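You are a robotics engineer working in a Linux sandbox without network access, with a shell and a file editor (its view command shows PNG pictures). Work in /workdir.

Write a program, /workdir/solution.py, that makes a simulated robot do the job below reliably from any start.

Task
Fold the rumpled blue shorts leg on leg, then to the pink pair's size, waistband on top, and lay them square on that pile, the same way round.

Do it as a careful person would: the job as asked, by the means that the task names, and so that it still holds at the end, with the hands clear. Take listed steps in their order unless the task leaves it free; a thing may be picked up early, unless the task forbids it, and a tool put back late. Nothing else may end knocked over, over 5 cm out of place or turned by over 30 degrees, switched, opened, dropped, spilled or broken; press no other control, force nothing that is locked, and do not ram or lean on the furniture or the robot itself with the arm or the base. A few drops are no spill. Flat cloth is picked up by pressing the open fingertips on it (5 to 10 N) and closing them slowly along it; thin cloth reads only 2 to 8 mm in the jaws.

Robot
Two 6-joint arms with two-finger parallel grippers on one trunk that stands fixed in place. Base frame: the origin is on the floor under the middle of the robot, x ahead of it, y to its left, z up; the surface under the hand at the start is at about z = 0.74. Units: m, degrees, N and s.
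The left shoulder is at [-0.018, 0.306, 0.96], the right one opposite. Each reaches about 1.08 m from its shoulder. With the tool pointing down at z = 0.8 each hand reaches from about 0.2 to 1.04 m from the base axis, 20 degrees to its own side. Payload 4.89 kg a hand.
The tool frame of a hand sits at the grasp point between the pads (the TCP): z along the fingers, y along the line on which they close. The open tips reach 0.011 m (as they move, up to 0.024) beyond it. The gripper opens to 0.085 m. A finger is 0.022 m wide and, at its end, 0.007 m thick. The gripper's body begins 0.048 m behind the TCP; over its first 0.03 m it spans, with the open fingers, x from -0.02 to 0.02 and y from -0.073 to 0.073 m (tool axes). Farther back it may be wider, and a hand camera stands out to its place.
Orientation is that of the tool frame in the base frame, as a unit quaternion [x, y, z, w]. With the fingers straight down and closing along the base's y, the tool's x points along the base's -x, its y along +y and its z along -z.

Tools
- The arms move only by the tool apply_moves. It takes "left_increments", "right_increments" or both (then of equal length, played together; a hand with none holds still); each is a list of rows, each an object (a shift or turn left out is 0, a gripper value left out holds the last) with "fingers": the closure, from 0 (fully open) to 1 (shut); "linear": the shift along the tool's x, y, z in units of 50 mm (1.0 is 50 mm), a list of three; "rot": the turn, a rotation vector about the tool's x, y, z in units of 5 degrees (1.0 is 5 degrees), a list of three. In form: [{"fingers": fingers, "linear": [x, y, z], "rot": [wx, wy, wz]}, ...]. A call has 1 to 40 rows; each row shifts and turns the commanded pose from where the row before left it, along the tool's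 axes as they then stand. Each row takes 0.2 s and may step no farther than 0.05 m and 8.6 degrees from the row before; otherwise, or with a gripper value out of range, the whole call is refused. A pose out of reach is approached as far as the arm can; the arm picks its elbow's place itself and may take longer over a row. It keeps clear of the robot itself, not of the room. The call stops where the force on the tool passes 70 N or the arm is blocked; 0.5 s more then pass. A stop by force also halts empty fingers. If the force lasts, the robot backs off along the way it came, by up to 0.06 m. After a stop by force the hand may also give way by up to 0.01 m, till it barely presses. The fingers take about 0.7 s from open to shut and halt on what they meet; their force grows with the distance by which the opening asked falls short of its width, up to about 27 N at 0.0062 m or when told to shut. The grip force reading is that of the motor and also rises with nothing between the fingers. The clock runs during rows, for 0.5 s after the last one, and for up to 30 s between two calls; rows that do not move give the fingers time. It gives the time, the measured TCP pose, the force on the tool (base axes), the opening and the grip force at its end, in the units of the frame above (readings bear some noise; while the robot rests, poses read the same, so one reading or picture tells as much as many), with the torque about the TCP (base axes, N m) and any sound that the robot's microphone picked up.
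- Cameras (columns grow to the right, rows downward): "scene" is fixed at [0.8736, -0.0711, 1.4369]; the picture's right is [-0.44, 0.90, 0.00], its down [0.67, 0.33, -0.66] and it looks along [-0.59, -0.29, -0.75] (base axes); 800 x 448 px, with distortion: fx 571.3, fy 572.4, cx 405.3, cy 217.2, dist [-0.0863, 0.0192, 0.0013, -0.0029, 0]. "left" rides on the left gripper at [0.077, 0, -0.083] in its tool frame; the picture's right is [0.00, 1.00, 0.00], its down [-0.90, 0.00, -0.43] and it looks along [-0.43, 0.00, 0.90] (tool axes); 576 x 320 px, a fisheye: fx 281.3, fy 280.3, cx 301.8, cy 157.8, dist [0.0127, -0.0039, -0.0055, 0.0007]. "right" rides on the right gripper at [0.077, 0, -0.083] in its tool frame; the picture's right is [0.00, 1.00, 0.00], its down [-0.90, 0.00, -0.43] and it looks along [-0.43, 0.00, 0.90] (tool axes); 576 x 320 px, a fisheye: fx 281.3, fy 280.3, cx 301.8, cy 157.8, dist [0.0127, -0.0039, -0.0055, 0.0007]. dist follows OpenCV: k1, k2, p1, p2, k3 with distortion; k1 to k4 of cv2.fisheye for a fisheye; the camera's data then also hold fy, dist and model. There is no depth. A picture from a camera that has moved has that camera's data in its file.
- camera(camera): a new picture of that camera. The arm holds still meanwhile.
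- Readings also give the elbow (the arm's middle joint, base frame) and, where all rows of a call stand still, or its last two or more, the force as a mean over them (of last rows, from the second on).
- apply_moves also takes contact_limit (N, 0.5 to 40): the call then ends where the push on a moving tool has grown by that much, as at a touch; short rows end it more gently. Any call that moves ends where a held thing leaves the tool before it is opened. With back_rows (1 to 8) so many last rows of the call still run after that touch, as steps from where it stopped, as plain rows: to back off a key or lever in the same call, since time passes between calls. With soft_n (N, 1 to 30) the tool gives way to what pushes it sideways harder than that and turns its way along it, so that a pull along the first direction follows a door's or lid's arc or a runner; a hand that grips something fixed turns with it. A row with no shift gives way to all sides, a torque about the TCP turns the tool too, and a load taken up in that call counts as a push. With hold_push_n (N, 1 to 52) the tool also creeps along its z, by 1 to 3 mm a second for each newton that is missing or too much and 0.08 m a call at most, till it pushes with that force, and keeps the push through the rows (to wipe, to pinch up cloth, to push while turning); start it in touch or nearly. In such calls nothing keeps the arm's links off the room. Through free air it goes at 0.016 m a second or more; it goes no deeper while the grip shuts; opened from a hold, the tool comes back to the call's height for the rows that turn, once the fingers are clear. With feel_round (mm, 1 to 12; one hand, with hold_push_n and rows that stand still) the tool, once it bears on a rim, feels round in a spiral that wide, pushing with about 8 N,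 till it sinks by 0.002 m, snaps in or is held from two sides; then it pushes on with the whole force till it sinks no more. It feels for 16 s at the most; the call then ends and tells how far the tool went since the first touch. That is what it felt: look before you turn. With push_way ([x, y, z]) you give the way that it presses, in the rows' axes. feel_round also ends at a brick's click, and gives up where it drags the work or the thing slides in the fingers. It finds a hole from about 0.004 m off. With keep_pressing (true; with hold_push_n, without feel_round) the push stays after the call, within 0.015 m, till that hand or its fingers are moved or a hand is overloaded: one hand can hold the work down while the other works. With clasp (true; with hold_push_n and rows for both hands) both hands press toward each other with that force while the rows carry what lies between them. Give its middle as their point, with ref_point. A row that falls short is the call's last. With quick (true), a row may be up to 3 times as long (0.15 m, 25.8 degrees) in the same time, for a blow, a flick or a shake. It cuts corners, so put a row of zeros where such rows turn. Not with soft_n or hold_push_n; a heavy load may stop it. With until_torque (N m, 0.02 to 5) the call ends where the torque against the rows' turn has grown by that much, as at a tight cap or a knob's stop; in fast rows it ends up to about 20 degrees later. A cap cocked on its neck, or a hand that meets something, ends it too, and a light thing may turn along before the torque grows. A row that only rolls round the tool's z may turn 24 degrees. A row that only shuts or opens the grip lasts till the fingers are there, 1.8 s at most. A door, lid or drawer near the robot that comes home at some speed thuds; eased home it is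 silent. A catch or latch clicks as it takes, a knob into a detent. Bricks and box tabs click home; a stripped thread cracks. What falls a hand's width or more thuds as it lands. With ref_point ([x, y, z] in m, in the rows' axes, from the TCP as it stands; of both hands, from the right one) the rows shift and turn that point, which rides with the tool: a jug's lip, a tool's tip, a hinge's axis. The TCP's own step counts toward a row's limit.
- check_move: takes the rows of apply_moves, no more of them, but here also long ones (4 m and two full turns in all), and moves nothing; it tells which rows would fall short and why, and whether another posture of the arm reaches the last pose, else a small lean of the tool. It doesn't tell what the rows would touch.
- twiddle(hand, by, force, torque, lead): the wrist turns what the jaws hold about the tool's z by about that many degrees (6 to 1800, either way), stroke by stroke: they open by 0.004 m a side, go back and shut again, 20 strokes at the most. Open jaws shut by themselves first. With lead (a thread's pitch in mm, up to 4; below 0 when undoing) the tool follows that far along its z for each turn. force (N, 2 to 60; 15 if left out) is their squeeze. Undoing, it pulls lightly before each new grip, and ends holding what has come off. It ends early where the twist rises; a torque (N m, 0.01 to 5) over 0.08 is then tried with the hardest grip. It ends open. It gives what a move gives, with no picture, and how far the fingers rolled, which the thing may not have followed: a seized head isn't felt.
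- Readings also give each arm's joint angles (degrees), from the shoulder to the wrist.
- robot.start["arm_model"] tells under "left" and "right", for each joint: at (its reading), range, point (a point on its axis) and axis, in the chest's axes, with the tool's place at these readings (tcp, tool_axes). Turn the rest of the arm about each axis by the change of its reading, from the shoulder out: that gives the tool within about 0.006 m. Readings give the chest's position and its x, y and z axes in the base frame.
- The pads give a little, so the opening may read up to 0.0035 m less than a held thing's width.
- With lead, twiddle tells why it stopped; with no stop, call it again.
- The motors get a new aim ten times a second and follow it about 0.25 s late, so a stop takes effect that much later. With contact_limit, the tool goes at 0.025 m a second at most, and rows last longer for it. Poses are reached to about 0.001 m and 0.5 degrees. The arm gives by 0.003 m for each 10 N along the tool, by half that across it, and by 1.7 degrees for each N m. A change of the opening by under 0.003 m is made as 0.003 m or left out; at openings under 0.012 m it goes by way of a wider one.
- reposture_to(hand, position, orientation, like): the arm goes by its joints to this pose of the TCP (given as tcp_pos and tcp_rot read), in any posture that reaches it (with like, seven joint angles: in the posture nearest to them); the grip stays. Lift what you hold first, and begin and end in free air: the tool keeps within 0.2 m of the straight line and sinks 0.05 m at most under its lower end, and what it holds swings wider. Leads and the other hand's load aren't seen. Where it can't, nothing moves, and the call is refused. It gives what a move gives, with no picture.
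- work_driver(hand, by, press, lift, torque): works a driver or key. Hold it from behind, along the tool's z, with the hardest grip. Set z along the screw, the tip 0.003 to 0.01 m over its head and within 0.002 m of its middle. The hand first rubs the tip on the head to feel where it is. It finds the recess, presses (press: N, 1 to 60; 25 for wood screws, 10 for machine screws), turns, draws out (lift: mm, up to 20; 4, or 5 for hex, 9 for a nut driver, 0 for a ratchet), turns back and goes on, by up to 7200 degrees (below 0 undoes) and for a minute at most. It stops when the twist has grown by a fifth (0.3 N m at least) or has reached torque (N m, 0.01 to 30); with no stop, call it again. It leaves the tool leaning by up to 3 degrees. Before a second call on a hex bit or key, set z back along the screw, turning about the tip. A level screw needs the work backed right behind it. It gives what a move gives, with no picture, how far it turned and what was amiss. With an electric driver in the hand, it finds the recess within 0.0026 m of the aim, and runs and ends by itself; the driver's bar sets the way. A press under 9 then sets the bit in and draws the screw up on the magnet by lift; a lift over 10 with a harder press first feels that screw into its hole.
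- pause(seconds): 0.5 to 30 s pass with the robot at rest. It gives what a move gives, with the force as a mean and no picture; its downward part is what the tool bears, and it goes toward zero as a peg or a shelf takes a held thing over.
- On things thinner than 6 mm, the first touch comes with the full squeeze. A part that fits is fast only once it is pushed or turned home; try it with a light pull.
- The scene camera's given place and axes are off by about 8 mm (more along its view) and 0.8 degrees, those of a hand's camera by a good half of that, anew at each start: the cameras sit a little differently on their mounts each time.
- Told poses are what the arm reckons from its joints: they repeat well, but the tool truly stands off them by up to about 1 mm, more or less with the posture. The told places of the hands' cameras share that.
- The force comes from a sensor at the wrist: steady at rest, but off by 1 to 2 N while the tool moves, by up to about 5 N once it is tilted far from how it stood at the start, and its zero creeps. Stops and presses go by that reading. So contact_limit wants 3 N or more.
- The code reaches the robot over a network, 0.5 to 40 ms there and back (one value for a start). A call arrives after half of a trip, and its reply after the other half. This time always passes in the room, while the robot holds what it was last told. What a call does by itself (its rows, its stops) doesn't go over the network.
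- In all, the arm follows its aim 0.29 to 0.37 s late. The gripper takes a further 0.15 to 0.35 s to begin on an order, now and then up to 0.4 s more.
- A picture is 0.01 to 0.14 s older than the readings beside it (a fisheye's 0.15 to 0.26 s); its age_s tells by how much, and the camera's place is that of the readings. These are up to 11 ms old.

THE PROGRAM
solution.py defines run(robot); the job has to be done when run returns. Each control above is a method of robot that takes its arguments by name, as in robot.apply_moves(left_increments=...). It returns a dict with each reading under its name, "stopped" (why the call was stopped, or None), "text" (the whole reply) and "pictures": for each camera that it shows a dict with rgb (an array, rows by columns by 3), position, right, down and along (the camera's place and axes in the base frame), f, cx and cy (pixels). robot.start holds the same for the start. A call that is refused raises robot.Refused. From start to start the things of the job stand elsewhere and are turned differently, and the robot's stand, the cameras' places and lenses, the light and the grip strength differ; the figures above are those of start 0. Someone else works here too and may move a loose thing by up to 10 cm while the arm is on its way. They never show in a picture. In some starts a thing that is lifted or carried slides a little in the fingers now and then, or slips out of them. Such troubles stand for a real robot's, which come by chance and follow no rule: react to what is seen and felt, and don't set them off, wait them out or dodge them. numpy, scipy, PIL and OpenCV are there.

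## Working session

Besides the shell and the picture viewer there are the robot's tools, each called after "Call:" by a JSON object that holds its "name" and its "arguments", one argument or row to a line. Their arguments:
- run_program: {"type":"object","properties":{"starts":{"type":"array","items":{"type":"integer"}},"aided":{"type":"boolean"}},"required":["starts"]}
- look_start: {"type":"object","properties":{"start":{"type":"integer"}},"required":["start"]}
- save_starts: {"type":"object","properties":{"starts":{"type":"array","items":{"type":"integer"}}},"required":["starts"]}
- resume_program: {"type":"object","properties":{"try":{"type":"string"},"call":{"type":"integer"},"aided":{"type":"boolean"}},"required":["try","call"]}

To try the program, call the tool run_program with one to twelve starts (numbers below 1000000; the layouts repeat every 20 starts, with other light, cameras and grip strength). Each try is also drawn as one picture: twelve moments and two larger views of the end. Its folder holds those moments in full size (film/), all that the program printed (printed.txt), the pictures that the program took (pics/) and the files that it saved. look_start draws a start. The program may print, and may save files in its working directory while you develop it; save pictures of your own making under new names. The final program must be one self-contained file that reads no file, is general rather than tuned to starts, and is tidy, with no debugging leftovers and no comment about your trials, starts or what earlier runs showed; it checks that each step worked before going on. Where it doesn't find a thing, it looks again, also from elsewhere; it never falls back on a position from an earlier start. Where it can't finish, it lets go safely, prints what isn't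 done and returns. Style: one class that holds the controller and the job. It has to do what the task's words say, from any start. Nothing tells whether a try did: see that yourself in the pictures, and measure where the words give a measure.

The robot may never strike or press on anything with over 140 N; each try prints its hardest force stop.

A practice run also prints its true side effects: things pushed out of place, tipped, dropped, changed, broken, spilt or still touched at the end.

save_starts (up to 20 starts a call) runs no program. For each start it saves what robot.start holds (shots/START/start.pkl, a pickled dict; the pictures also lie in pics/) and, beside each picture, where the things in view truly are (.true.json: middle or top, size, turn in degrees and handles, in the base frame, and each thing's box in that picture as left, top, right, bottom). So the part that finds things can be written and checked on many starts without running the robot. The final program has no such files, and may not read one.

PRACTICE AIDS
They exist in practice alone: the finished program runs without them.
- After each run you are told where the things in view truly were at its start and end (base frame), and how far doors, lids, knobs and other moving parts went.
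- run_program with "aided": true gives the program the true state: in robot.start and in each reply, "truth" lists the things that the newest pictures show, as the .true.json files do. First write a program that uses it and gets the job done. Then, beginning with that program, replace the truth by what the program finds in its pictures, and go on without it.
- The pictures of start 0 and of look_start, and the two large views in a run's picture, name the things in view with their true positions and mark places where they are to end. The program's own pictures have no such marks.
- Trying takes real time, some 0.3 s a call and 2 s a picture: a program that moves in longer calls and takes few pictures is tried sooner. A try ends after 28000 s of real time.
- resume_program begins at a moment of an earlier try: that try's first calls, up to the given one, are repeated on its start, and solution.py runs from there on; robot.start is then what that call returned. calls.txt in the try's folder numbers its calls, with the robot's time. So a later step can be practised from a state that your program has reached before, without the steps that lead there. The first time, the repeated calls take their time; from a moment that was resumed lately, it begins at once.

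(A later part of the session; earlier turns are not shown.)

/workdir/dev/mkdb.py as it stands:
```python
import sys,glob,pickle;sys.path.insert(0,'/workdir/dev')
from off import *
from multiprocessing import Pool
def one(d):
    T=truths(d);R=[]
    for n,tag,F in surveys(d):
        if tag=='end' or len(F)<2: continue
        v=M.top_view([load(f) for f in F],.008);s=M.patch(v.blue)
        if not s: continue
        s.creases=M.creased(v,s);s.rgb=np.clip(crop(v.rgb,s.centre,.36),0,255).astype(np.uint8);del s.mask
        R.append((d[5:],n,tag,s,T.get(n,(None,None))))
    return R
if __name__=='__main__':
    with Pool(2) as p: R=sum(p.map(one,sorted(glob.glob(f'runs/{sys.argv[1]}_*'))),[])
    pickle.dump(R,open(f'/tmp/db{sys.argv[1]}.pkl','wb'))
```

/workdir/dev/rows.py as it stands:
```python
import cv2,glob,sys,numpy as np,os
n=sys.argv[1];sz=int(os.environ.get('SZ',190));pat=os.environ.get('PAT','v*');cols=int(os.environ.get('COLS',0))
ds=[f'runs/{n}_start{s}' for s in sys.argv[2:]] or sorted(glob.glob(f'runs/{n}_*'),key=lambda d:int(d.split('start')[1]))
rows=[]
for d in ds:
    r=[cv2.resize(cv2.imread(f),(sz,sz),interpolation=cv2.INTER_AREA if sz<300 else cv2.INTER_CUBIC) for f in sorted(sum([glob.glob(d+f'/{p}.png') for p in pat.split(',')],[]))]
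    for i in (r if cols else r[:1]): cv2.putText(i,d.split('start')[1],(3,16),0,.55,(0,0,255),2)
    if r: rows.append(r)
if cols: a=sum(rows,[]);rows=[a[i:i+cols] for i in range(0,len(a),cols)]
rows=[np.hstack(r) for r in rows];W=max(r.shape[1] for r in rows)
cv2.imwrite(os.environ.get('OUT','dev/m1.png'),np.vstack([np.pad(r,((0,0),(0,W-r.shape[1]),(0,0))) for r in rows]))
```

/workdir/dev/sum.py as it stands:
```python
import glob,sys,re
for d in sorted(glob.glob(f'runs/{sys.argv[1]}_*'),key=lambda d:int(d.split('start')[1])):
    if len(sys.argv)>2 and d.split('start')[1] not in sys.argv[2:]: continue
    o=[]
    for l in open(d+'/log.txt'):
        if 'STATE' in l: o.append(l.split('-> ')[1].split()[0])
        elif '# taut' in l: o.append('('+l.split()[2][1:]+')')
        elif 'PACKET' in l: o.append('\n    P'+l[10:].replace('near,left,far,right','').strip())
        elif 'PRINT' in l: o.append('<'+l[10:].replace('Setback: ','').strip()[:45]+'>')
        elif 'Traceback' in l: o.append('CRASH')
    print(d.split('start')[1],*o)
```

Call:
{"name": "run_program", "arguments": {
  "starts": [100,104,105,108,110,113,114,115,116,117,118,119],
  "aided": true
}}

```text
start 100: the program ran to its end; ended at 786 s after 349 calls; force stops 0; side effects: none; picture: runs/035_start100/film.png
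truly, at the start (base frame, m): blue shorts middle [0.58, -0.301, 0.762], its own corners (two of the hem, then the upper outer ends) [[0.577, -0.32, 0.741], [0.613, -0.212, 0.741], [0.501, -0.314, 0.778], [0.668, -0.246, 0.741]], the middle of its top edge [0.614, -0.246, 0.741], 28% lying open; folded pink shorts middle [0.522, -0.766, 0.764], turned -89.0 degrees; teal miniature middle [0.505, 0.107, 0.768], turned -86.0 degrees; ribboned lid middle [0.402, 0.17, 0.769], turned 0.0 degrees; folded grey shorts middle [0.504, -0.781, 0.748], turned -91.0 degrees; white miniature middle [0.569, 0.107, 0.768], turned -84.0 degrees; purple miniature middle [0.505, 0.171, 0.768], turned -91.0 degrees
truly, at the end (base frame, m): blue shorts middle [0.547, -0.279, 0.745], its own corners (two of the hem, then the upper outer ends) [[0.772, 0.003, 0.745], [0.732, -0.507, 0.743], [0.332, -0.451, 0.775], [0.33, -0.107, 0.76]], the middle of its top edge [0.333, -0.281, 0.756], 89% lying open; teal miniature middle [0.505, 0.107, 0.768], turned -86.0 degrees; ribboned lid middle [0.402, 0.17, 0.769], turned 0.0 degrees; white miniature middle [0.569, 0.107, 0.768], turned -84.0 degrees; purple miniature middle [0.505, 0.171, 0.768], turned -91.0 degrees; orange miniature middle [0.633, 0.107, 0.768], turned -95.0 degrees; red miniature middle [0.569, 0.171, 0.768], turned -89.0 degrees; folded pink shorts middle [0.522, -0.766, 0.764], turned -89.0 degrees; folded grey shorts middle [0.504, -0.781, 0.748], turned -91.0 degrees; yellow miniature middle [0.505, 0.235, 0.768], turned -96.0 degrees; blue miniature middle [0.633, 0.171, 0.768], turned -87.0 degrees; pink miniature middle [0.569, 0.235, 0.768], turned -94.0 degrees

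start 104: the program ran to its end; ended at 757 s after 331 calls; force stops 0; side effects: none; picture: runs/035_start104/film.png
truly, at the start (base frame, m): blue shorts middle [0.452, -0.114, 0.762], its own corners (two of the hem, then the upper outer ends) [[0.455, -0.133, 0.741], [0.459, -0.019, 0.741], [0.381, -0.149, 0.778], [0.52, -0.035, 0.741]], the middle of its top edge [0.469, -0.052, 0.741], 28% lying open; orange miniature middle [0.533, 0.307, 0.768], turned -95.0 degrees; white miniature middle [0.469, 0.307, 0.768], turned -84.0 degrees; teal miniature middle [0.405, 0.307, 0.768], turned -86.0 degrees; blue miniature middle [0.533, 0.371, 0.768], turned -87.0 degrees; folded pink shorts middle [0.422, -0.566, 0.764], turned -89.0 degrees; red miniature middle [0.469, 0.371, 0.768], turned -89.0 degrees; folded grey shorts middle [0.404, -0.58, 0.748], turned -91.0 degrees; purple miniature middle [0.405, 0.371, 0.768], turned -91.0 degrees; green miniature middle [0.533, 0.435, 0.768], turned -92.0 degrees; pink miniature middle [0.469, 0.435, 0.768], turned -94.0 degrees; ribboned lid middle [0.302, 0.37, 0.769], turned 0.0 degrees; yellow miniature middle [0.405, 0.435, 0.768], turned -96.0 degrees
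truly, at the end (base frame, m): blue shorts middle [0.475, -0.1, 0.749], its own corners (two of the hem, then the upper outer ends) [[0.44, -0.367, 0.747], [0.809, 0.062, 0.755], [0.352, 0.147, 0.755], [0.256, -0.14, 0.759]], the middle of its top edge [0.306, -0.003, 0.746], 77% lying open; teal miniature middle [0.405, 0.307, 0.768], turned -86.0 degrees; white miniature middle [0.469, 0.307, 0.768], turned -84.0 degrees; ribboned lid middle [0.302, 0.37, 0.769], turned 0.0 degrees; folded pink shorts middle [0.422, -0.566, 0.764], turned -89.0 degrees; purple miniature middle [0.405, 0.371, 0.768], turned -91.0 degrees; folded grey shorts middle [0.404, -0.58, 0.748], turned -91.0 degrees; orange miniature middle [0.533, 0.307, 0.768], turned -95.0 degrees; red miniature middle [0.469, 0.371, 0.768], turned -89.0 degrees; blue miniature middle [0.533, 0.371, 0.768], turned -87.0 degrees; yellow miniature middle [0.405, 0.435, 0.768], turned -96.0 degrees; pink miniature middle [0.469, 0.435, 0.768], turned -94.0 degrees; green miniature middle [0.533, 0.435, 0.768], turned -92.0 degrees

start 105: the program ran to its end; ended at 850 s after 375 calls; force stops 0; side effects: none; picture: runs/035_start105/film.png
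truly, at the start (base frame, m): blue shorts middle [0.63, -0.298, 0.762], its own corners (two of the hem, then the upper outer ends) [[0.623, -0.317, 0.741], [0.678, -0.217, 0.741], [0.55, -0.298, 0.778], [0.726, -0.259, 0.741]], the middle of its top edge [0.672, -0.25, 0.741], 28% lying open; teal miniature middle [0.555, 0.157, 0.768], turned -86.0 degrees; white miniature middle [0.619, 0.157, 0.768], turned -84.0 degrees; folded pink shorts middle [0.572, -0.716, 0.764], turned -89.0 degrees; orange miniature middle [0.683, 0.157, 0.768], turned -95.0 degrees; purple miniature middle [0.555, 0.221, 0.768], turned -91.0 degrees; folded grey shorts middle [0.554, -0.73, 0.748], turned -91.0 degrees; red miniature middle [0.619, 0.221, 0.768], turned -89.0 degrees; ribboned lid middle [0.452, 0.22, 0.769], turned 0.0 degrees; blue miniature middle [0.683, 0.221, 0.768], turned -87.0 degrees; yellow miniature middle [0.555, 0.285, 0.768], turned -96.0 degrees; pink miniature middle [0.619, 0.285, 0.768], turned -94.0 degrees; green miniature middle [0.683, 0.285, 0.768], turned -92.0 degrees
truly, at the end (base frame, m): blue shorts middle [0.577, -0.213, 0.762], its own corners (two of the hem, then the upper outer ends) [[0.504, -0.16, 0.741], [0.563, -0.036, 0.742], [0.711, -0.18, 0.787], [0.621, -0.44, 0.744]], the middle of its top edge [0.67, -0.361, 0.747], 34% lying open; folded grey shorts middle [0.558, -0.71, 0.748], turned -91.0 degrees; folded pink shorts middle [0.574, -0.714, 0.764], turned -89.0 degrees; ribboned lid middle [0.452, 0.22, 0.769], turned 0.0 degrees; yellow miniature middle [0.555, 0.285, 0.768], turned -96.0 degrees; purple miniature middle [0.555, 0.221, 0.768], turned -91.0 degrees; pink miniature middle [0.619, 0.285, 0.768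], turned -94.0 degrees; teal miniature middle [0.555, 0.157, 0.768], turned -86.0 degrees; red miniature middle [0.619, 0.221, 0.768], turned -89.0 degrees

start 108: the program ran to its end; ended at 530 s after 252 calls; force stops 0; side effects: none; picture: runs/035_start108/film.png
truly, at the start (base frame, m): blue shorts middle [0.671, -0.003, 0.762], its own corners (two of the hem, then the upper outer ends) [[0.668, -0.022, 0.741], [0.706, 0.085, 0.741], [0.592, -0.015, 0.778], [0.76, 0.051, 0.741]], the middle of its top edge [0.705, 0.051, 0.741], 28% lying open; folded pink shorts middle [0.622, -0.466, 0.764], turned -89.0 degrees; folded grey shorts middle [0.604, -0.481, 0.748], turned -91.0 degrees; teal miniature middle [0.605, 0.407, 0.768], turned -86.0 degrees; white miniature middle [0.669, 0.407, 0.768], turned -84.0 degrees; orange miniature middle [0.733, 0.407, 0.768], turned -95.0 degrees; purple miniature middle [0.605, 0.471, 0.768], turned -91.0 degrees; red miniature middle [0.669, 0.471, 0.768], turned -89.0 degrees; ribboned lid middle [0.502, 0.47, 0.769], turned 0.0 degrees; blue miniature middle [0.733, 0.471, 0.768], turned -87.0 degrees; yellow miniature middle [0.605, 0.535, 0.768], turned -96.0 degrees; pink miniature middle [0.669, 0.535, 0.768], turned -94.0 degrees; green miniature middle [0.733, 0.535, 0.768], turned -92.0 degrees
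truly, at the end (base frame, m): blue shorts middle [0.606, -0.451, 0.783], its own corners (two of the hem, then the upper outer ends) [[0.692, -0.585, 0.787], [0.656, -0.606, 0.78], [0.726, -0.509, 0.813], [0.745, -0.5, 0.774]], the middle of its top edge [0.764, -0.354, 0.787], 30% lying open; folded pink shorts middle [0.621, -0.464, 0.764], turned -90.0 degrees; ribboned lid middle [0.502, 0.47, 0.769], turned 0.0 degrees; folded grey shorts middle [0.605, -0.465, 0.748], turned -91.0 degrees; purple miniature middle [0.605, 0.471, 0.768], turned -91.0 degrees; yellow miniature middle [0.605, 0.535, 0.768], turned -96.0 degrees; teal miniature middle [0.605, 0.407, 0.768], turned -86.0 degrees

start 110: the program ran to its end; ended at 268 s after 128 calls; force stops 0; side effects: none; picture: runs/035_start110/film.png
truly, at the start (base frame, m): blue shorts middle [0.649, 0.014, 0.762], its own corners (two of the hem, then the upper outer ends) [[0.648, -0.006, 0.741], [0.673, 0.105, 0.741], [0.572, -0.008, 0.778], [0.731, 0.077, 0.741]], the middle of its top edge [0.677, 0.071, 0.741], 28% lying open; orange miniature middle [0.683, 0.457, 0.768], turned -95.0 degrees; white miniature middle [0.619, 0.457, 0.768], turned -84.0 degrees; blue miniature middle [0.683, 0.521, 0.768], turned -87.0 degrees; red miniature middle [0.619, 0.521, 0.768], turned -89.0 degrees; teal miniature middle [0.555, 0.457, 0.768], turned -86.0 degrees; purple miniature middle [0.555, 0.521, 0.768], turned -91.0 degrees; green miniature middle [0.683, 0.585, 0.768], turned -92.0 degrees; pink miniature middle [0.619, 0.585, 0.768], turned -94.0 degrees; folded pink shorts middle [0.572, -0.416, 0.764], turned -89.0 degrees; yellow miniature middle [0.555, 0.585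, 0.768], turned -96.0 degrees; folded grey shorts middle [0.554, -0.431, 0.748], turned -91.0 degrees; ribboned lid middle [0.452, 0.52, 0.769], turned 0.0 degrees
truly, at the end (base frame, m): blue shorts middle [0.558, -0.394, 0.783], its own corners (two of the hem, then the upper outer ends) [[0.65, -0.522, 0.799], [0.637, -0.556, 0.788], [0.683, -0.454, 0.812], [0.711, -0.42, 0.774]], the middle of its top edge [0.702, -0.284, 0.793], 30% lying open; folded pink shorts middle [0.572, -0.416, 0.764], turned -89.0 degrees; ribboned lid middle [0.452, 0.52, 0.769], turned 0.0 degrees; folded grey shorts middle [0.554, -0.431, 0.748], turned -91.0 degrees; purple miniature middle [0.555, 0.521, 0.768], turned -91.0 degrees; yellow miniature middle [0.555, 0.585, 0.768], turned -96.0 degrees; teal miniature middle [0.555, 0.457, 0.768], turned -86.0 degrees; red miniature middle [0.619, 0.521, 0.768], turned -89.0 degrees; pink miniature middle [0.619, 0.585, 0.768], turned -94.0 degrees; white miniature middle [0.619, 0.457, 0.768], turned -84.0 degrees

start 113: the program ran to its end; ended at 179 s after 86 calls; force stops 0; side effects: none; picture: runs/035_start113/film.png
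truly, at the start (base frame, m): blue shorts middle [0.526, 0.079, 0.762], its own corners (two of the hem, then the upper outer ends) [[0.52, 0.06, 0.741], [0.573, 0.16, 0.741], [0.446, 0.079, 0.778], [0.622, 0.118, 0.741]], the middle of its top edge [0.568, 0.127, 0.741], 28% lying open; orange miniature middle [0.583, 0.457, 0.768], turned -95.0 degrees; folded pink shorts middle [0.472, -0.416, 0.764], turned -89.0 degrees; folded grey shorts middle [0.454, -0.431, 0.748], turned -91.0 degrees; white miniature middle [0.519, 0.457, 0.768], turned -84.0 degrees; blue miniature middle [0.583, 0.521, 0.768], turned -87.0 degrees; teal miniature middle [0.455, 0.457, 0.768], turned -86.0 degrees; red miniature middle [0.519, 0.521, 0.768], turned -89.0 degrees; green miniature middle [0.583, 0.585, 0.768], turned -92.0 degrees; purple miniature middle [0.455, 0.521, 0.768], turned -91.0 degrees; pink miniature middle [0.519, 0.585, 0.768], turned -94.0 degrees; yellow miniature middle [0.455, 0.585, 0.768], turned -96.0 degrees
truly, at the end (base frame, m): blue shorts middle [0.456, -0.401, 0.783], its own corners (two of the hem, then the upper outer ends) [[0.542, -0.526, 0.79], [0.528, -0.559, 0.784], [0.59, -0.465, 0.809], [0.6, -0.454, 0.781]], the middle of its top edge [0.599, -0.298, 0.784], 29% lying open; folded pink shorts middle [0.472, -0.416, 0.764], turned -89.0 degrees; purple miniature middle [0.455, 0.521, 0.768], turned -91.0 degrees; ribboned lid middle [0.352, 0.52, 0.769], turned 0.0 degrees; yellow miniature middle [0.455, 0.585, 0.768], turned -96.0 degrees; folded grey shorts middle [0.454, -0.431, 0.748], turned -91.0 degrees; red miniature middle [0.519, 0.521, 0.768], turned -89.0 degrees; pink miniature middle [0.519, 0.585, 0.768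], turned -94.0 degrees; teal miniature middle [0.455, 0.457, 0.768], turned -86.0 degrees; white miniature middle [0.519, 0.457, 0.768], turned -84.0 degrees; blue miniature middle [0.583, 0.521, 0.768], turned -87.0 degrees; green miniature middle [0.583, 0.585, 0.768], turned -92.0 degrees; orange miniature middle [0.583, 0.457, 0.768], turned -95.0 degrees

start 114: the program ran to its end; ended at 342 s after 242 calls; force stops 0; side effects: none; picture: runs/035_start114/film.png
truly, at the start (base frame, m): blue shorts middle [0.497, -0.174, 0.762], its own corners (two of the hem, then the upper outer ends) [[0.489, -0.192, 0.741], [0.556, -0.1, 0.741], [0.418, -0.164, 0.778], [0.598, -0.148, 0.741]], the middle of its top edge [0.546, -0.132, 0.741], 28% lying open; folded pink shorts middle [0.422, -0.616, 0.764], turned -89.0 degrees; folded grey shorts middle [0.404, -0.63, 0.748], turned -91.0 degrees; orange miniature middle [0.533, 0.257, 0.768], turned -95.0 degrees; white miniature middle [0.469, 0.257, 0.768], turned -84.0 degrees; teal miniature middle [0.405, 0.257, 0.768], turned -86.0 degrees; blue miniature middle [0.533, 0.321, 0.768], turned -87.0 degrees; red miniature middle [0.469, 0.321, 0.768], turned -89.0 degrees; purple miniature middle [0.405, 0.321, 0.768], turned -91.0 degrees
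truly, at the end (base frame, m): blue shorts middle [0.416, -0.599, 0.783], its own corners (two of the hem, then the upper outer ends) [[0.46, -0.745, 0.79], [0.43, -0.753, 0.773], [0.563, -0.663, 0.803], [0.573, -0.645, 0.763]], the middle of its top edge [0.585, -0.495, 0.786], 30% lying open

start 115: the program ran to its end; ended at 167 s after 84 calls; force stops 0; side effects: none; picture: runs/035_start115/film.png
truly, at the start (base frame, m): blue shorts middle [0.621, 0.007, 0.762], its own corners (two of the hem, then the upper outer ends) [[0.615, -0.012, 0.741], [0.667, 0.09, 0.741], [0.541, 0.005, 0.778], [0.716, 0.048, 0.741]], the middle of its top edge [0.662, 0.056, 0.741], 28% lying open; folded pink shorts middle [0.522, -0.466, 0.764], turned -89.0 degrees; folded grey shorts middle [0.504, -0.481, 0.748], turned -91.0 degrees; orange miniature middle [0.633, 0.407, 0.768], turned -95.0 degrees; white miniature middle [0.569, 0.407, 0.768], turned -84.0 degrees; teal miniature middle [0.505, 0.407, 0.768], turned -86.0 degrees; blue miniature middle [0.633, 0.471, 0.768], turned -87.0 degrees; red miniature middle [0.569, 0.471, 0.768], turned -89.0 degrees; purple miniature middle [0.505, 0.471, 0.768], turned -91.0 degrees
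truly, at the end (base frame, m): blue shorts middle [0.503, -0.452, 0.783], its own corners (two of the hem, then the upper outer ends) [[0.575, -0.584, 0.79], [0.559, -0.616, 0.781], [0.641, -0.515, 0.8], [0.655, -0.494, 0.775]], the middle of its top edge [0.656, -0.345, 0.792], 30% lying open; folded pink shorts middle [0.522, -0.466, 0.764], turned -89.0 degrees; ribboned lid middle [0.402, 0.47, 0.769], turned 0.0 degrees; folded grey shorts middle [0.504, -0.481, 0.748], turned -91.0 degrees; purple miniature middle [0.505, 0.471, 0.768], turned -91.0 degrees; yellow miniature middle [0.505, 0.535, 0.768], turned -96.0 degrees; teal miniature middle [0.505, 0.407, 0.768], turned -86.0 degrees; red miniature middle [0.569, 0.471, 0.768], turned -89.0 degrees; pink miniature middle [0.569, 0.535, 0.768], turned -94.0 degrees; white miniature middle [0.569, 0.407, 0.768], turned -84.0 degrees; blue miniature middle [0.633, 0.471, 0.768], turned -87.0 degrees; green miniature middle [0.633, 0.535, 0.768], turned -92.0 degrees

start 116: the program ran to its end; ended at 649 s after 290 calls; force stops 0; side effects: none; picture: runs/035_start116/film.png
truly, at the start (base frame, m): blue shorts middle [0.469, -0.177, 0.762], its own corners (two of the hem, then the upper outer ends) [[0.468, -0.197, 0.741], [0.495, -0.086, 0.741], [0.392, -0.197, 0.778], [0.552, -0.115, 0.741]], the middle of its top edge [0.498, -0.12, 0.741], 28% lying open; folded pink shorts middle [0.422, -0.666, 0.764], turned -89.0 degrees; folded grey shorts middle [0.404, -0.68, 0.748], turned -91.0 degrees; orange miniature middle [0.533, 0.207, 0.768], turned -95.0 degrees; white miniature middle [0.469, 0.207, 0.768], turned -84.0 degrees; teal miniature middle [0.405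, 0.207, 0.768], turned -86.0 degrees; blue miniature middle [0.533, 0.271, 0.768], turned -87.0 degrees; red miniature middle [0.469, 0.271, 0.768], turned -89.0 degrees; purple miniature middle [0.405, 0.271, 0.768], turned -91.0 degrees; green miniature middle [0.533, 0.335, 0.768], turned -92.0 degrees; pink miniature middle [0.469, 0.335, 0.768], turned -94.0 degrees; yellow miniature middle [0.405, 0.335, 0.768], turned -96.0 degrees; ribboned lid middle [0.302, 0.27, 0.769], turned 0.0 degrees
truly, at the end (base frame, m): blue shorts middle [0.426, -0.647, 0.784], its own corners (two of the hem, then the upper outer ends) [[0.463, -0.796, 0.793], [0.466, -0.813, 0.776], [0.567, -0.716, 0.791], [0.584, -0.654, 0.749]], the middle of its top edge [0.589, -0.55, 0.78], 31% lying open; folded pink shorts middle [0.423, -0.668, 0.764], turned -89.0 degrees; folded grey shorts middle [0.408, -0.665, 0.748], turned -90.0 degrees; red miniature middle [0.469, 0.271, 0.768], turned -89.0 degrees; pink miniature middle [0.469, 0.335, 0.768], turned -94.0 degrees; purple miniature middle [0.405, 0.271, 0.768], turned -91.0 degrees; yellow miniature middle [0.405, 0.335, 0.768], turned -96.0 degrees; blue miniature middle [0.533, 0.271, 0.768], turned -87.0 degrees; green miniature middle [0.533, 0.335, 0.768], turned -92.0 degrees; white miniature middle [0.469, 0.207, 0.768], turned -84.0 degrees; teal miniature middle [0.405, 0.207, 0.768], turned -86.0 degrees; ribboned lid middle [0.302, 0.27, 0.769], turned 0.0 degrees; orange miniature middle [0.533, 0.207, 0.768], turned -95.0 degrees

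start 117: the program ran to its end; ended at 182 s after 87 calls; force stops 0; side effects: none; picture: runs/035_start117/film.png
truly, at the start (base frame, m): blue shorts middle [0.411, -0.087, 0.762], its own corners (two of the hem, then the upper outer ends) [[0.409, -0.107, 0.741], [0.439, 0.003, 0.741], [0.334, -0.106, 0.778], [0.495, -0.027, 0.741]], the middle of its top edge [0.441, -0.031, 0.741], 28% lying open; folded pink shorts middle [0.422, -0.566, 0.764], turned -89.0 degrees; folded grey shorts middle [0.404, -0.581, 0.748], turned -91.0 degrees; orange miniature middle [0.533, 0.307, 0.768], turned -95.0 degrees; white miniature middle [0.469, 0.307, 0.768], turned -84.0 degrees; teal miniature middle [0.405, 0.307, 0.768], turned -86.0 degrees
truly, at the end (base frame, m): blue shorts middle [0.401, -0.55, 0.784], its own corners (two of the hem, then the upper outer ends) [[0.47, -0.689, 0.797], [0.47, -0.713, 0.779], [0.535, -0.611, 0.799], [0.553, -0.581, 0.778]], the middle of its top edge [0.544, -0.43, 0.8], 29% lying open; folded pink shorts middle [0.422, -0.566, 0.764], turned -89.0 degrees; red miniature middle [0.469, 0.371, 0.768], turned -89.0 degrees; pink miniature middle [0.469, 0.435, 0.768], turned -94.0 degrees; folded grey shorts middle [0.404, -0.581, 0.748], turned -91.0 degrees; purple miniature middle [0.405, 0.371, 0.768], turned -91.0 degrees; yellow miniature middle [0.405, 0.435, 0.768], turned -96.0 degrees; blue miniature middle [0.533, 0.371, 0.768], turned -87.0 degrees; white miniature middle [0.469, 0.307, 0.768], turned -84.0 degrees; green miniature middle [0.533, 0.435, 0.768], turned -92.0 degrees; teal miniature middle [0.405, 0.307, 0.768], turned -86.0 degrees; ribboned lid middle [0.302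, 0.37, 0.769], turned 0.0 degrees; orange miniature middle [0.533, 0.307, 0.768], turned -95.0 degrees

start 118: the program ran to its end; ended at 861 s after 419 calls; force stops 0; side effects: none; picture: runs/035_start118/film.png
truly, at the start (base frame, m): blue shorts middle [0.738, 0.023, 0.762], its own corners (two of the hem, then the upper outer ends) [[0.735, 0.004, 0.741], [0.773, 0.111, 0.741], [0.659, 0.011, 0.778], [0.827, 0.077, 0.741]], the middle of its top edge [0.773, 0.077, 0.741], 28% lying open; teal miniature middle [0.705, 0.407, 0.768], turned -86.0 degrees; white miniature middle [0.769, 0.407, 0.768], turned -84.0 degrees; ribboned lid middle [0.602, 0.47, 0.769], turned 0.0 degrees; purple miniature middle [0.705, 0.471, 0.768], turned -91.0 degrees; orange miniature middle [0.833, 0.407, 0.768], turned -95.0 degrees; red miniature middle [0.769, 0.471, 0.768], turned -89.0 degrees; blue miniature middle [0.833, 0.471, 0.768], turned -87.0 degrees; folded pink shorts middle [0.722, -0.466, 0.764], turned -89.0 degrees; yellow miniature middle [0.705, 0.535, 0.768], turned -96.0 degrees; folded grey shorts middle [0.704, -0.481, 0.748], turned -91.0 degrees; pink miniature middle [0.769, 0.535, 0.768], turned -94.0 degrees; green miniature middle [0.833, 0.535, 0.768], turned -92.0 degrees
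truly, at the end (base frame, m): blue shorts middle [0.683, -0.054, 0.753], its own corners (two of the hem, then the upper outer ends) [[0.577, 0.246, 0.746], [0.837, -0.131, 0.741], [0.539, -0.269, 0.742], [0.806, -0.087, 0.765]], the middle of its top edge [0.686, -0.207, 0.744], 46% lying open; teal miniature middle [0.705, 0.407, 0.768], turned -86.0 degrees; ribboned lid middle [0.602, 0.47, 0.769], turned 0.0 degrees; folded pink shorts middle [0.722, -0.466, 0.764], turned -89.0 degrees; white miniature middle [0.769, 0.407, 0.768], turned -84.0 degrees; purple miniature middle [0.705, 0.471, 0.768], turned -91.0 degrees; folded grey shorts middle [0.704, -0.481, 0.748], turned -91.0 degrees; red miniature middle [0.769, 0.471, 0.768], turned -89.0 degrees; orange miniature middle [0.833, 0.407, 0.768], turned -95.0 degrees; yellow miniature middle [0.705, 0.535, 0.768], turned -96.0 degrees; blue miniature middle [0.833, 0.471, 0.768], turned -87.0 degrees; pink miniature middle [0.769, 0.535, 0.768], turned -94.0 degrees; green miniature middle [0.833, 0.535, 0.768], turned -92.0 degrees

start 119: the program ran to its end; ended at 759 s after 343 calls; force stops 1, the hardest at 70 N; side effects: none; picture: runs/035_start119/film.png
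truly, at the start (base frame, m): blue shorts middle [0.498, -0.163, 0.762], its own corners (two of the hem, then the upper outer ends) [[0.497, -0.183, 0.741], [0.522, -0.072, 0.741], [0.421, -0.185, 0.778], [0.58, -0.1, 0.741]], the middle of its top edge [0.526, -0.106, 0.741], 28% lying open; folded pink shorts middle [0.472, -0.666, 0.764], turned -89.0 degrees; folded grey shorts middle [0.454, -0.68, 0.748], turned -91.0 degrees; teal miniature middle [0.455, 0.207, 0.768], turned -86.0 degrees; white miniature middle [0.519, 0.207, 0.768], turned -84.0 degrees; orange miniature middle [0.583, 0.207, 0.768], turned -95.0 degrees
truly, at the end (base frame, m): blue shorts middle [0.454, -0.656, 0.783], its own corners (two of the hem, then the upper outer ends) [[0.52, -0.786, 0.773], [0.523, -0.814, 0.783], [0.617, -0.685, 0.775], [0.588, -0.716, 0.796]], the middle of its top edge [0.595, -0.558, 0.803], 30% lying open; folded pink shorts middle [0.471, -0.668, 0.764], turned -90.0 degrees; folded grey shorts middle [0.454, -0.667, 0.748], turned -91.0 degrees; purple miniature middle [0.455, 0.271, 0.768], turned -91.0 degrees; yellow miniature middle [0.455, 0.335, 0.768], turned -96.0 degrees; ribboned lid middle [0.352, 0.27, 0.769], turned 0.0 degrees; red miniature middle [0.519, 0.271, 0.768], turned -89.0 degrees; pink miniature middle [0.519, 0.335, 0.768], turned -94.0 degrees; teal miniature middle [0.455, 0.207, 0.768], turned -86.0 degrees; white miniature middle [0.519, 0.207, 0.768], turned -84.0 degrees; blue miniature middle [0.583, 0.271, 0.768], turned -87.0 degrees; green miniature middle [0.583, 0.335, 0.768], turned -92.0 degrees; orange miniature middle [0.583, 0.207, 0.768], turned -95.0 degrees
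```

```bash
cd /workdir && cp dev/main.py dev/main_035.py; python3 dev/sum.py 035 | cut -c1-420 && python3 dev/mkdb.py 035 && python3 dev/pk.py 035; python3 dev/sp.py 035; SZ=280 PAT='v*end' COLS=7 python3 dev/rows.py 035
```

```text
100 heap (.308) waist (.299) waist (.574) waist (.270) waist (.519) waist (.262) waist (.520) waist (.263) waist (.518) waist (.266) waist <a hand fell short of its goal> waist <a pinch caught too little cloth> waist (.383) waist (.316) flat badstrip heap heap (.519) heap (.627) waist (.315) waist (.304) <Not done: the blue shorts do not lie neatly f>
104 heap (.308) waist (.336) flat strip 
    P0.87  [  6.  -6. -10.   2.] size [0.266 0.3  ] apart 0.0065 creases 31 t 183.2 heap (.499) heap (.583) waist (.336) flat (.337) flat badstrip heap heap (.467) waist (.369) heap (.329) heap (.602) waist (.319) flat strip heap heap (.508) <Not done: the blue shorts do not lie neatly f>
105 heap (.305) waist (.324) flat strip strip 
    P1.07  [ -0. -16.  16.  16.] size [0.286 0.304] apart 0.0116 creases 21 t 207.9 heap (.501) heap (.617) waist (.330) waist (.327) flat strip strip 
    P1.00  [-2. -4. 18. -2.] size [0.286 0.296] apart 0.0101 creases 38 t 531.3 heap (.478) heap (.468) waist (.334) flat strip strip 
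    P0.97  [ 0. -8. 14. 10.] size [0.286 0.302] apart 0.0117 creases 28 t 806.4 <Not done: the blue shorts do not lie neatly f>
108 heap (.309) waist (.286) waist (.598) heap (.603) waist (.314) waist (.307) waist (.311) waist (.606) waist (.317) waist (.311) flat strip strip 
    P0.60  [ 8. -6.  8.  4.] size [0.284 0.3  ] apart 0.0072 creases 34 t 518.3 
    P0.78  [10. -2. 10.  4.] size [0.288 0.304] apart 0.0076 creases 35 t 530.1 <Done: the blue shorts lie neatly folded on th>
110 heap (.315) waist (.294) waist (.658) waist (.326) flat strip 
    P0.61  [ 2. -4.  2. -0.] size [0.27  0.296] apart 0.0043 creases 39 t 267.9 <Done: the blue shorts lie neatly folded on th>
113 heap (.322) waist (.332) flat strip 
    P0.72  [ 4. -6.  0.  0.] size [0.27  0.296] apart 0.0068 creases 19 t 178.9 <Done: the blue shorts lie neatly folded on th>
114 heap (.322) waist (.333) flat strip strip <a hand fell short of its goal> <the blue shorts are not in sight> <the blue shorts are not in sight> <the blue shorts are not in sight> <the blue shorts are not in sight> <the blue shorts are not in sight> <the blue shorts are not in sight> <the blue shorts are not in sight> <the blue shorts are not in sight> <Not done: the blue shorts do not lie neatly f>
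115 heap (.316) waist (.331) flat strip 
    P0.58  [ 2. -6.  2. 14.] size [0.274 0.312] apart 0.0069 creases 19 t 167.2 <Done: the blue shorts lie neatly folded on th>
116 heap (.311) waist (.326) flat badstrip heap heap (.470) waist (.367) waist (.318) flat strip badstrip heap heap (.489) heap (.608) waist (.322) waist (.320) flat strip strip <a hand fell short of its goal> <Not done: the blue shorts do not lie neatly f>
117 heap (.324) waist (.343) flat strip 
    P0.47  [ 4. -6. -4. 10.] size [0.266 0.306] apart 0.0056 creases 33 t 181.6 <Done: the blue shorts lie neatly folded on th>
118 heap (.316) heap (.465) heap (.588) waist (.350) heap (.468) waist (.341) heap (.575) waist (.305) waist (.305) waist (.311) waist (.601) waist (.291) heap (.539) waist (.308) waist (.550) heap (.568) heap (.547) heap (.553) heap (.556) heap heap (.572) <Not done: the blue shorts do not lie neatly f>
119 heap (.303) waist (.331) waist (.323) flat strip strip 
    P0.83  [ 4. -6.  2. -2.] size [0.272 0.292] apart 0.0042 creases 28 t 234.1 heap (.481) heap (.614) waist (.323) flat badstrip heap heap (.485) heap <stopped in row 5 (right hand): the force on t> heap (.429) heap (.566) waist (.319) flat strip strip 
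    P0.76  [ 2. -6.  4.  2.] size [0.274 0.294] apart 0.0056 creases 35 t 746.2 
    P1.00  [  4. -15.   2.   9.] size [0.274 0.292] apart 0.0090 creases 39 t 758.8 <Done: the blue shorts lie neatly folded on th>
                  left near/mid/far | far left/mid/right | near l/m/r | right near/mid/far | hem | ripple | top  WW  HH
035_104    84 0.87 -12  -6 -14 | -14 -16 -12 |   6  -0  -4 |  -4  -0   2 | -58 | 0.013 | 0.81 [ -3. -21.] [11. 37.]
035_105    97 1.07 -16 -26 -18 |  -2   6  10 | -10  -6  -4 |  -2  14  16 | -78 | 0.021 | 0.814 [39.  6.] [-11.  33.]
035_105   240 1.00  -4 -14 -24 |  18  10   8 |  -4  -8  -8 | -12  -6  -2 | -60 | 0.017 | 0.806 [-32. -65.] [19.  8.]
035_105   360 0.97  -8 -22 -26 |   2   6   8 | -12  -4  -4 |   6   8  10 | -72 | 0.022 | 0.812 [33. 12.] [-49.   4.]
035_108   245 0.60  -6 -16 -18 |   8   0  -8 |  -0  -0   4 |   2   4   2 | -56 | 0.012 | 0.816 [-19.  -9.] [37. 22.]
035_110   128 0.61  -4  -8  -6 |  -2  -4  -2 |   2  -0  -0 | -10  -0  -6 | -54 | 0.017 | 0.814 [-28. -34.] [13. 34.]
035_113    86 0.72  -6 -18 -26 |   0  -4  -6 |  -0  -2  -2 |  -8  -0  -0 | -58 | 0.018 | 0.812 [-10. -11.] [14. 33.]
035_115    84 0.58  -8 -16 -18 |   2  -4  -4 |   2  -2  -2 |  -4   6  14 | -74 | 0.014 | 0.807 [-14. -21.] [16. 32.]
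035_117    87 0.47  -6 -10 -10 | -10  -6  -6 |   2   2  -0 |  -6   2  10 | -74 | 0.014 | 0.811 [-18. -30.] [ 0. 24.]
035_119   112 0.83 -10  -8 -12 |  -2  -4   0 |   4   2  -0 |  -8  -2  -2 | -76 | 0.012 | 0.811 [-14. -40.] [ 0. 21.]
035_119   336 0.76  -6 -10 -16 |   2   4   2 |  -0   2  -2 | -10  -0  -0 | -78 | 0.024 | 0.809 [29. 30.] [-3. 29.]Traceback (most recent call last):
  File "/workdir/dev/sp.py", line 11, in <module>
    D=M.distance;down=M.toward(M.heading(axis)-M.FLARE);out=M.left_of(down);al=s.outline@down;ac=s.outline@out
                                               ^^^^^^^
AttributeError: module 'main' has no attribute 'FLARE'
```

View /workdir/dev/m1.png

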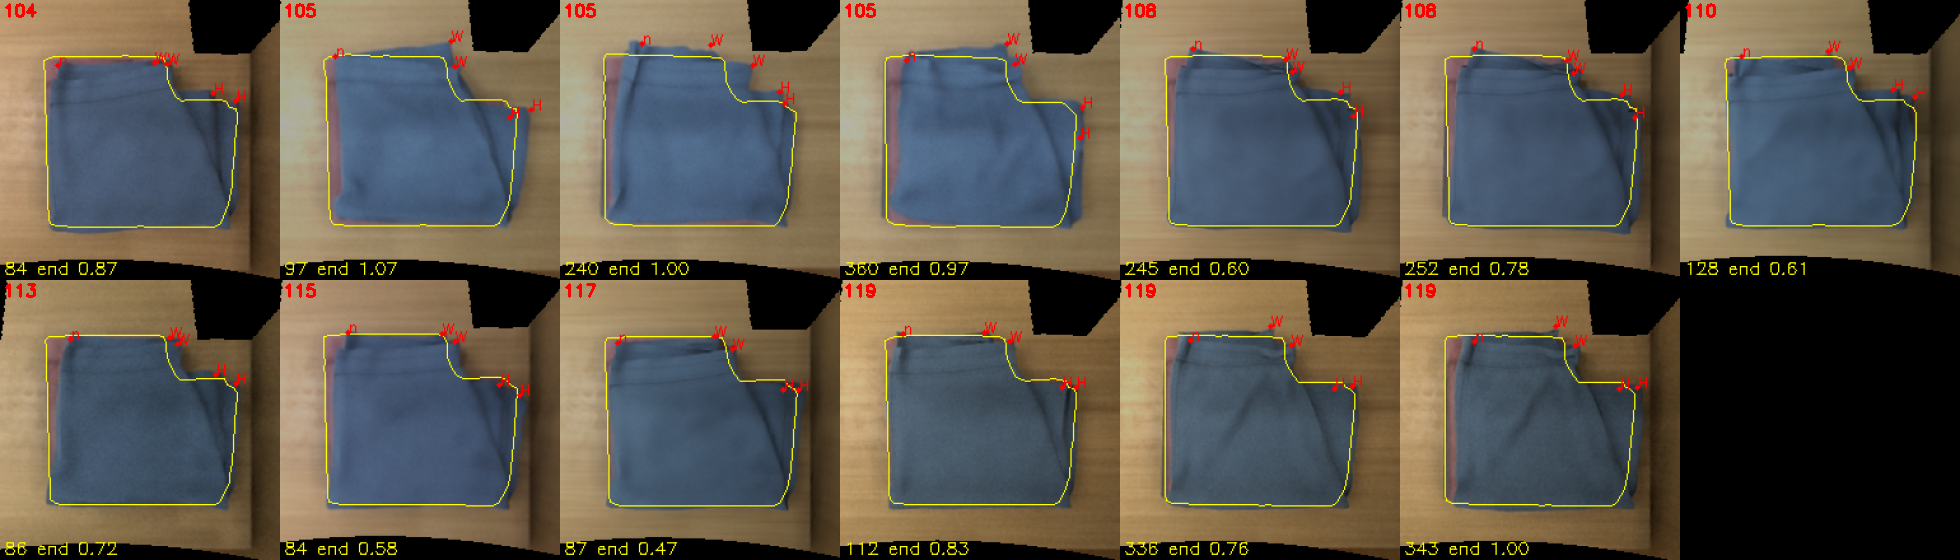

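```bash
cd /workdir; sed -i 's/M.FLARE/15.5/' dev/sp.py; python3 dev/sp.py 035; for s in 114 116; do grep -v '^    T' runs/035_start$s/log.txt | grep -B5 -A3 'fell short' | cut -c1-420 | head -12; grep 'seen pile' runs/035_start$s/log.txt | tail -2; done; SZ=170 COLS=11 python3 dev/rows.py 035 100 118 108
```

```text
035 100 270 bad 0.213 c 26 [ 35 233 446 490 105] 623 935 | fold w 268 n 7 H 285 hem 194
035 104  67 str 0.224 c  3 [164 279 461 482 118] 20 54 | fold w 270 n -3 H 304 hem 210 0.87 [  6.  -6. -10.   2.] [0.266 0.3  ]
035 104 180 bad 0.221 c 10 [170 250 441 457 112] 857 999 | fold w 274 n 8 H 299 hem 202
035 104 296 str 0.216 c 25 [153 267 450 471 114] 453 469 | fold w 268 n 7 H 297 hem 201
035 105  68 str 0.222 c 12 [169 275 455 463 115] 12 89 | fold w 271 n -8 H 304 hem 207
035 105  83 str            [169 275 453 461 114] 1 91 | fold w 271 n -7 H 303 hem 207 1.07 [ -0. -16.  16.  16.] [0.286 0.304]
035 105 211 str 0.222 c  1 [182 249 431 463 113] 3 3 | fold w 270 n -0 H 303 hem 196
035 105 226 str            [185 251 431 455 112] 24 24 | fold w 269 n 4 H 300 hem 201 1.00 [-2. -4. 18. -2.] [0.286 0.296]
035 105 331 str 0.205 c 16 [169 243 436 472 112] 112 112 | fold w 272 n -12 H 291 hem 203
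035 105 346 str            [166 245 439 471 111] 91 91 | fold w 274 n -6 H 291 hem 201 0.97 [ 0. -8. 14. 10.] [0.286 0.302]
035 108 217 str 0.218 c  9 [168 252 454 459 112] 110 110 | fold w 269 n 6 H 294 hem 204
035 108 232 str            [168 250 454 459 112] 119 119 | fold w 269 n 6 H 294 hem 204 0.60 [ 8. -6.  8.  4.] [0.284 0.3  ]
035 110 111 str 0.219 c  4 [170 247 461 474 114] 92 92 | fold w 269 n 8 H 293 hem 214 0.61 [ 2. -4.  2. -0.] [0.27  0.296]
035 113  70 str 0.222 c  6 [163 276 453 478 115] 59 96 | fold w 271 n 1 H 302 hem 201 0.72 [ 4. -6.  0.  0.] [0.27  0.296]
035 114  70 str 0.221 c 13 [167 243 457 475 111] 125 125 | fold w 263 n -1 H 289 hem 200
035 114  85 str            [167 245 457 473 111] 88 88 | fold w 263 n -1 H 288 hem 200
035 115  68 str 0.225 c  6 [174 264 463 480 117] 76 76 | fold w 271 n -5 H 300 hem 206 0.58 [ 2. -6.  2. 14.] [0.274 0.312]
035 116  67 bad 0.220 c  7 [179 273 428 477 114] 36 40 | fold w 270 n -11 H 300 hem 199
035 116 148 str 0.211 c  2 [149 241 447 472 109] 138 245 | fold w 262 n 1 H 289 hem 196
035 116 163 bad            [166 241 424 475 110] 154 227 | fold w 262 n -15 H 289 hem 196
035 116 262 str 0.210 c  1 [171 236 432 469 112] 148 215 | fold w 268 n -5 H 289 hem 198
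035 116 277 str            [168 236 436 469 112] 125 180 | fold w 268 n -4 H 289 hem 198
035 117  71 str 0.221 c  5 [169 249 465 490 116] 171 171 | fold w 271 n -7 H 294 hem 215 0.47 [ 4. -6. -4. 10.] [0.266 0.306]
035 119  84 str 0.219 c  4 [151 256 458 487 115] 67 67 | fold w 268 n -6 H 292 hem 204
035 119  99 str            [151 256 458 487 115] 62 62 | fold w 269 n -6 H 292 hem 203 0.83 [ 4. -6.  2. -2.] [0.272 0.292]
035 119 205 bad 0.214 c 11 [173 227 443 465 109] 580 580 | fold w 269 n -13 H 290 hem 194
035 119 307 str 0.205 c 16 [154 233 446 478 109] 232 455 | fold w 263 n -2 H 286 hem 202
035 119 322 str            [156 230 446 478 109] 239 459 | fold w 263 n -2 H 286 hem 203 0.76 [ 2. -6.  4.  2.] [0.274 0.294]
[87 t=160 r=734] left=5 right=5 | l [0.717, -0.061, 0.763] F[0.0, 0.1, 4.9] w65.2 g1 | r [0.517, -0.083, 0.763] F[-0.1, 0.0, 3.7] w65.6 g1
[88 t=161 r=747] left=4 right=4 hold_push_n=7 | l [0.717, -0.061, 0.763] F[-1.3, 0.8, 6.2] w65.6 g2 | r [0.517, -0.083, 0.762] F[-0.2, -0.3, 5.9] w65.6 g1
[89 t=168 r=825] left=18 right=18 | l [0.716, -0.06, 0.785] F[0.3, -0.6, -0.2] w7.2 g23 | r [0.517, -0.083, 0.786] F[0.5, -0.1, -0.5] w8.0 g30
[90 t=176 r=920] left=35 right=35 | l [0.583, -0.429, 1.085] F[1.4, -5.9, -5.4] w6.4 g21 | r [0.592, -0.641, 1.09] F[-0.2, 8.0, -0.1] w7.6 g29
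[91 t=180 r=962] left=18 right=18 | l [0.341, -0.439, 0.835] F[-0.1, -3.7, -0.3] w6.4 g20 | r [0.326, -0.643, 0.823] F[1.9, 4.1, 0.9] w7.6 g30 !!left hand out of reach, approached as far as the arm can: row 17 (row 17: the arm would meet the other arm; short by 0.017 m and 0.0 degrees)
  # PRINT Setback: a hand fell short of its goal
[92 t=182 r=974] left=1 right=1 | l [0.341, -0.438, 0.835] F[-0.2, -0.1, -0.2] w51.6 g0 | r [0.326, -0.644, 0.823] F[0.2, 0.6, 0.4] w50.8 g0
[93 t=183 r=982] left=3 right=3 | l [0.342, -0.438, 0.934] F[0.0, 0.6, -0.6] w51.6 g0 | r [0.327, -0.644, 0.923] F[0.2, 0.4, -0.1] w50.8 g0
[94 t=187 r=985] left=11 quick=True | l [0.452, 0.346, 1.163] F[-0.4, -0.5, -0.1] w85.2 g0
  # seen pile [ 0.42  -0.608] [0.268 0.3  ] -0.0
  # seen pile [ 0.42  -0.547] [0.268 0.302] -0.0
[279 t=615 r=2689] left=5 right=5 | l [0.723, -0.116, 0.762] F[0.4, 0.5, 3.6] w65.5 g1 | r [0.519, -0.134, 0.762] F[1.5, -1.0, 2.9] w65.5 g0
[280 t=616 r=2696] left=4 right=4 hold_push_n=7 | l [0.723, -0.116, 0.762] F[-0.2, 1.6, 5.8] w65.5 g2 | r [0.519, -0.133, 0.762] F[0.9, -0.5, 5.1] w66.5 g2
[281 t=622 r=2737] left=18 right=18 | l [0.723, -0.115, 0.784] F[0.2, 0.5, -0.2] w7.2 g21 | r [0.518, -0.134, 0.785] F[1.9, -0.1, -0.3] w10.1 g21
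[282 t=629 r=2780] left=32 right=32 | l [0.589, -0.44, 1.084] F[0.7, -2.9, -1.6] w6.5 g19 | r [0.597, -0.658, 1.089] F[1.3, 3.8, 0.0] w9.1 g20
[283 t=633 r=2803] left=18 right=18 | l [0.345, -0.449, 0.837] F[0.2, -2.1, -0.1] w6.5 g20 | r [0.329, -0.66, 0.823] F[3.1, 1.9, 0.2] w7.9 g18 !!left hand out of reach, approached as far as the arm can: row 17 (row 17: the arm would meet the other arm; short by 0.021 m and 1.0 degrees)
  # PRINT Setback: a hand fell short of its goal
[284 t=635 r=2815] left=1 right=1 | l [0.346, -0.448, 0.837] F[0.7, -0.6, 0.2] w51.1 g0 | r [0.329, -0.66, 0.823] F[1.5, -0.4, -0.1] w50.9 g0
[285 t=636 r=2822] left=3 right=3 | l [0.345, -0.447, 0.937] F[0.2, 0.0, -0.1] w51.1 g0 | r [0.329, -0.66, 0.923] F[1.7, -0.9, -0.1] w50.9 g0
[286 t=639 r=2824] left=10 quick=True | l [0.451, 0.3, 1.163] F[0.3, 0.9, -0.3] w85.2 g0
  # seen pile [ 0.421 -0.662] [0.266 0.304] -0.0
  # seen pile [ 0.421 -0.558] [0.266 0.3  ] -0.0
```

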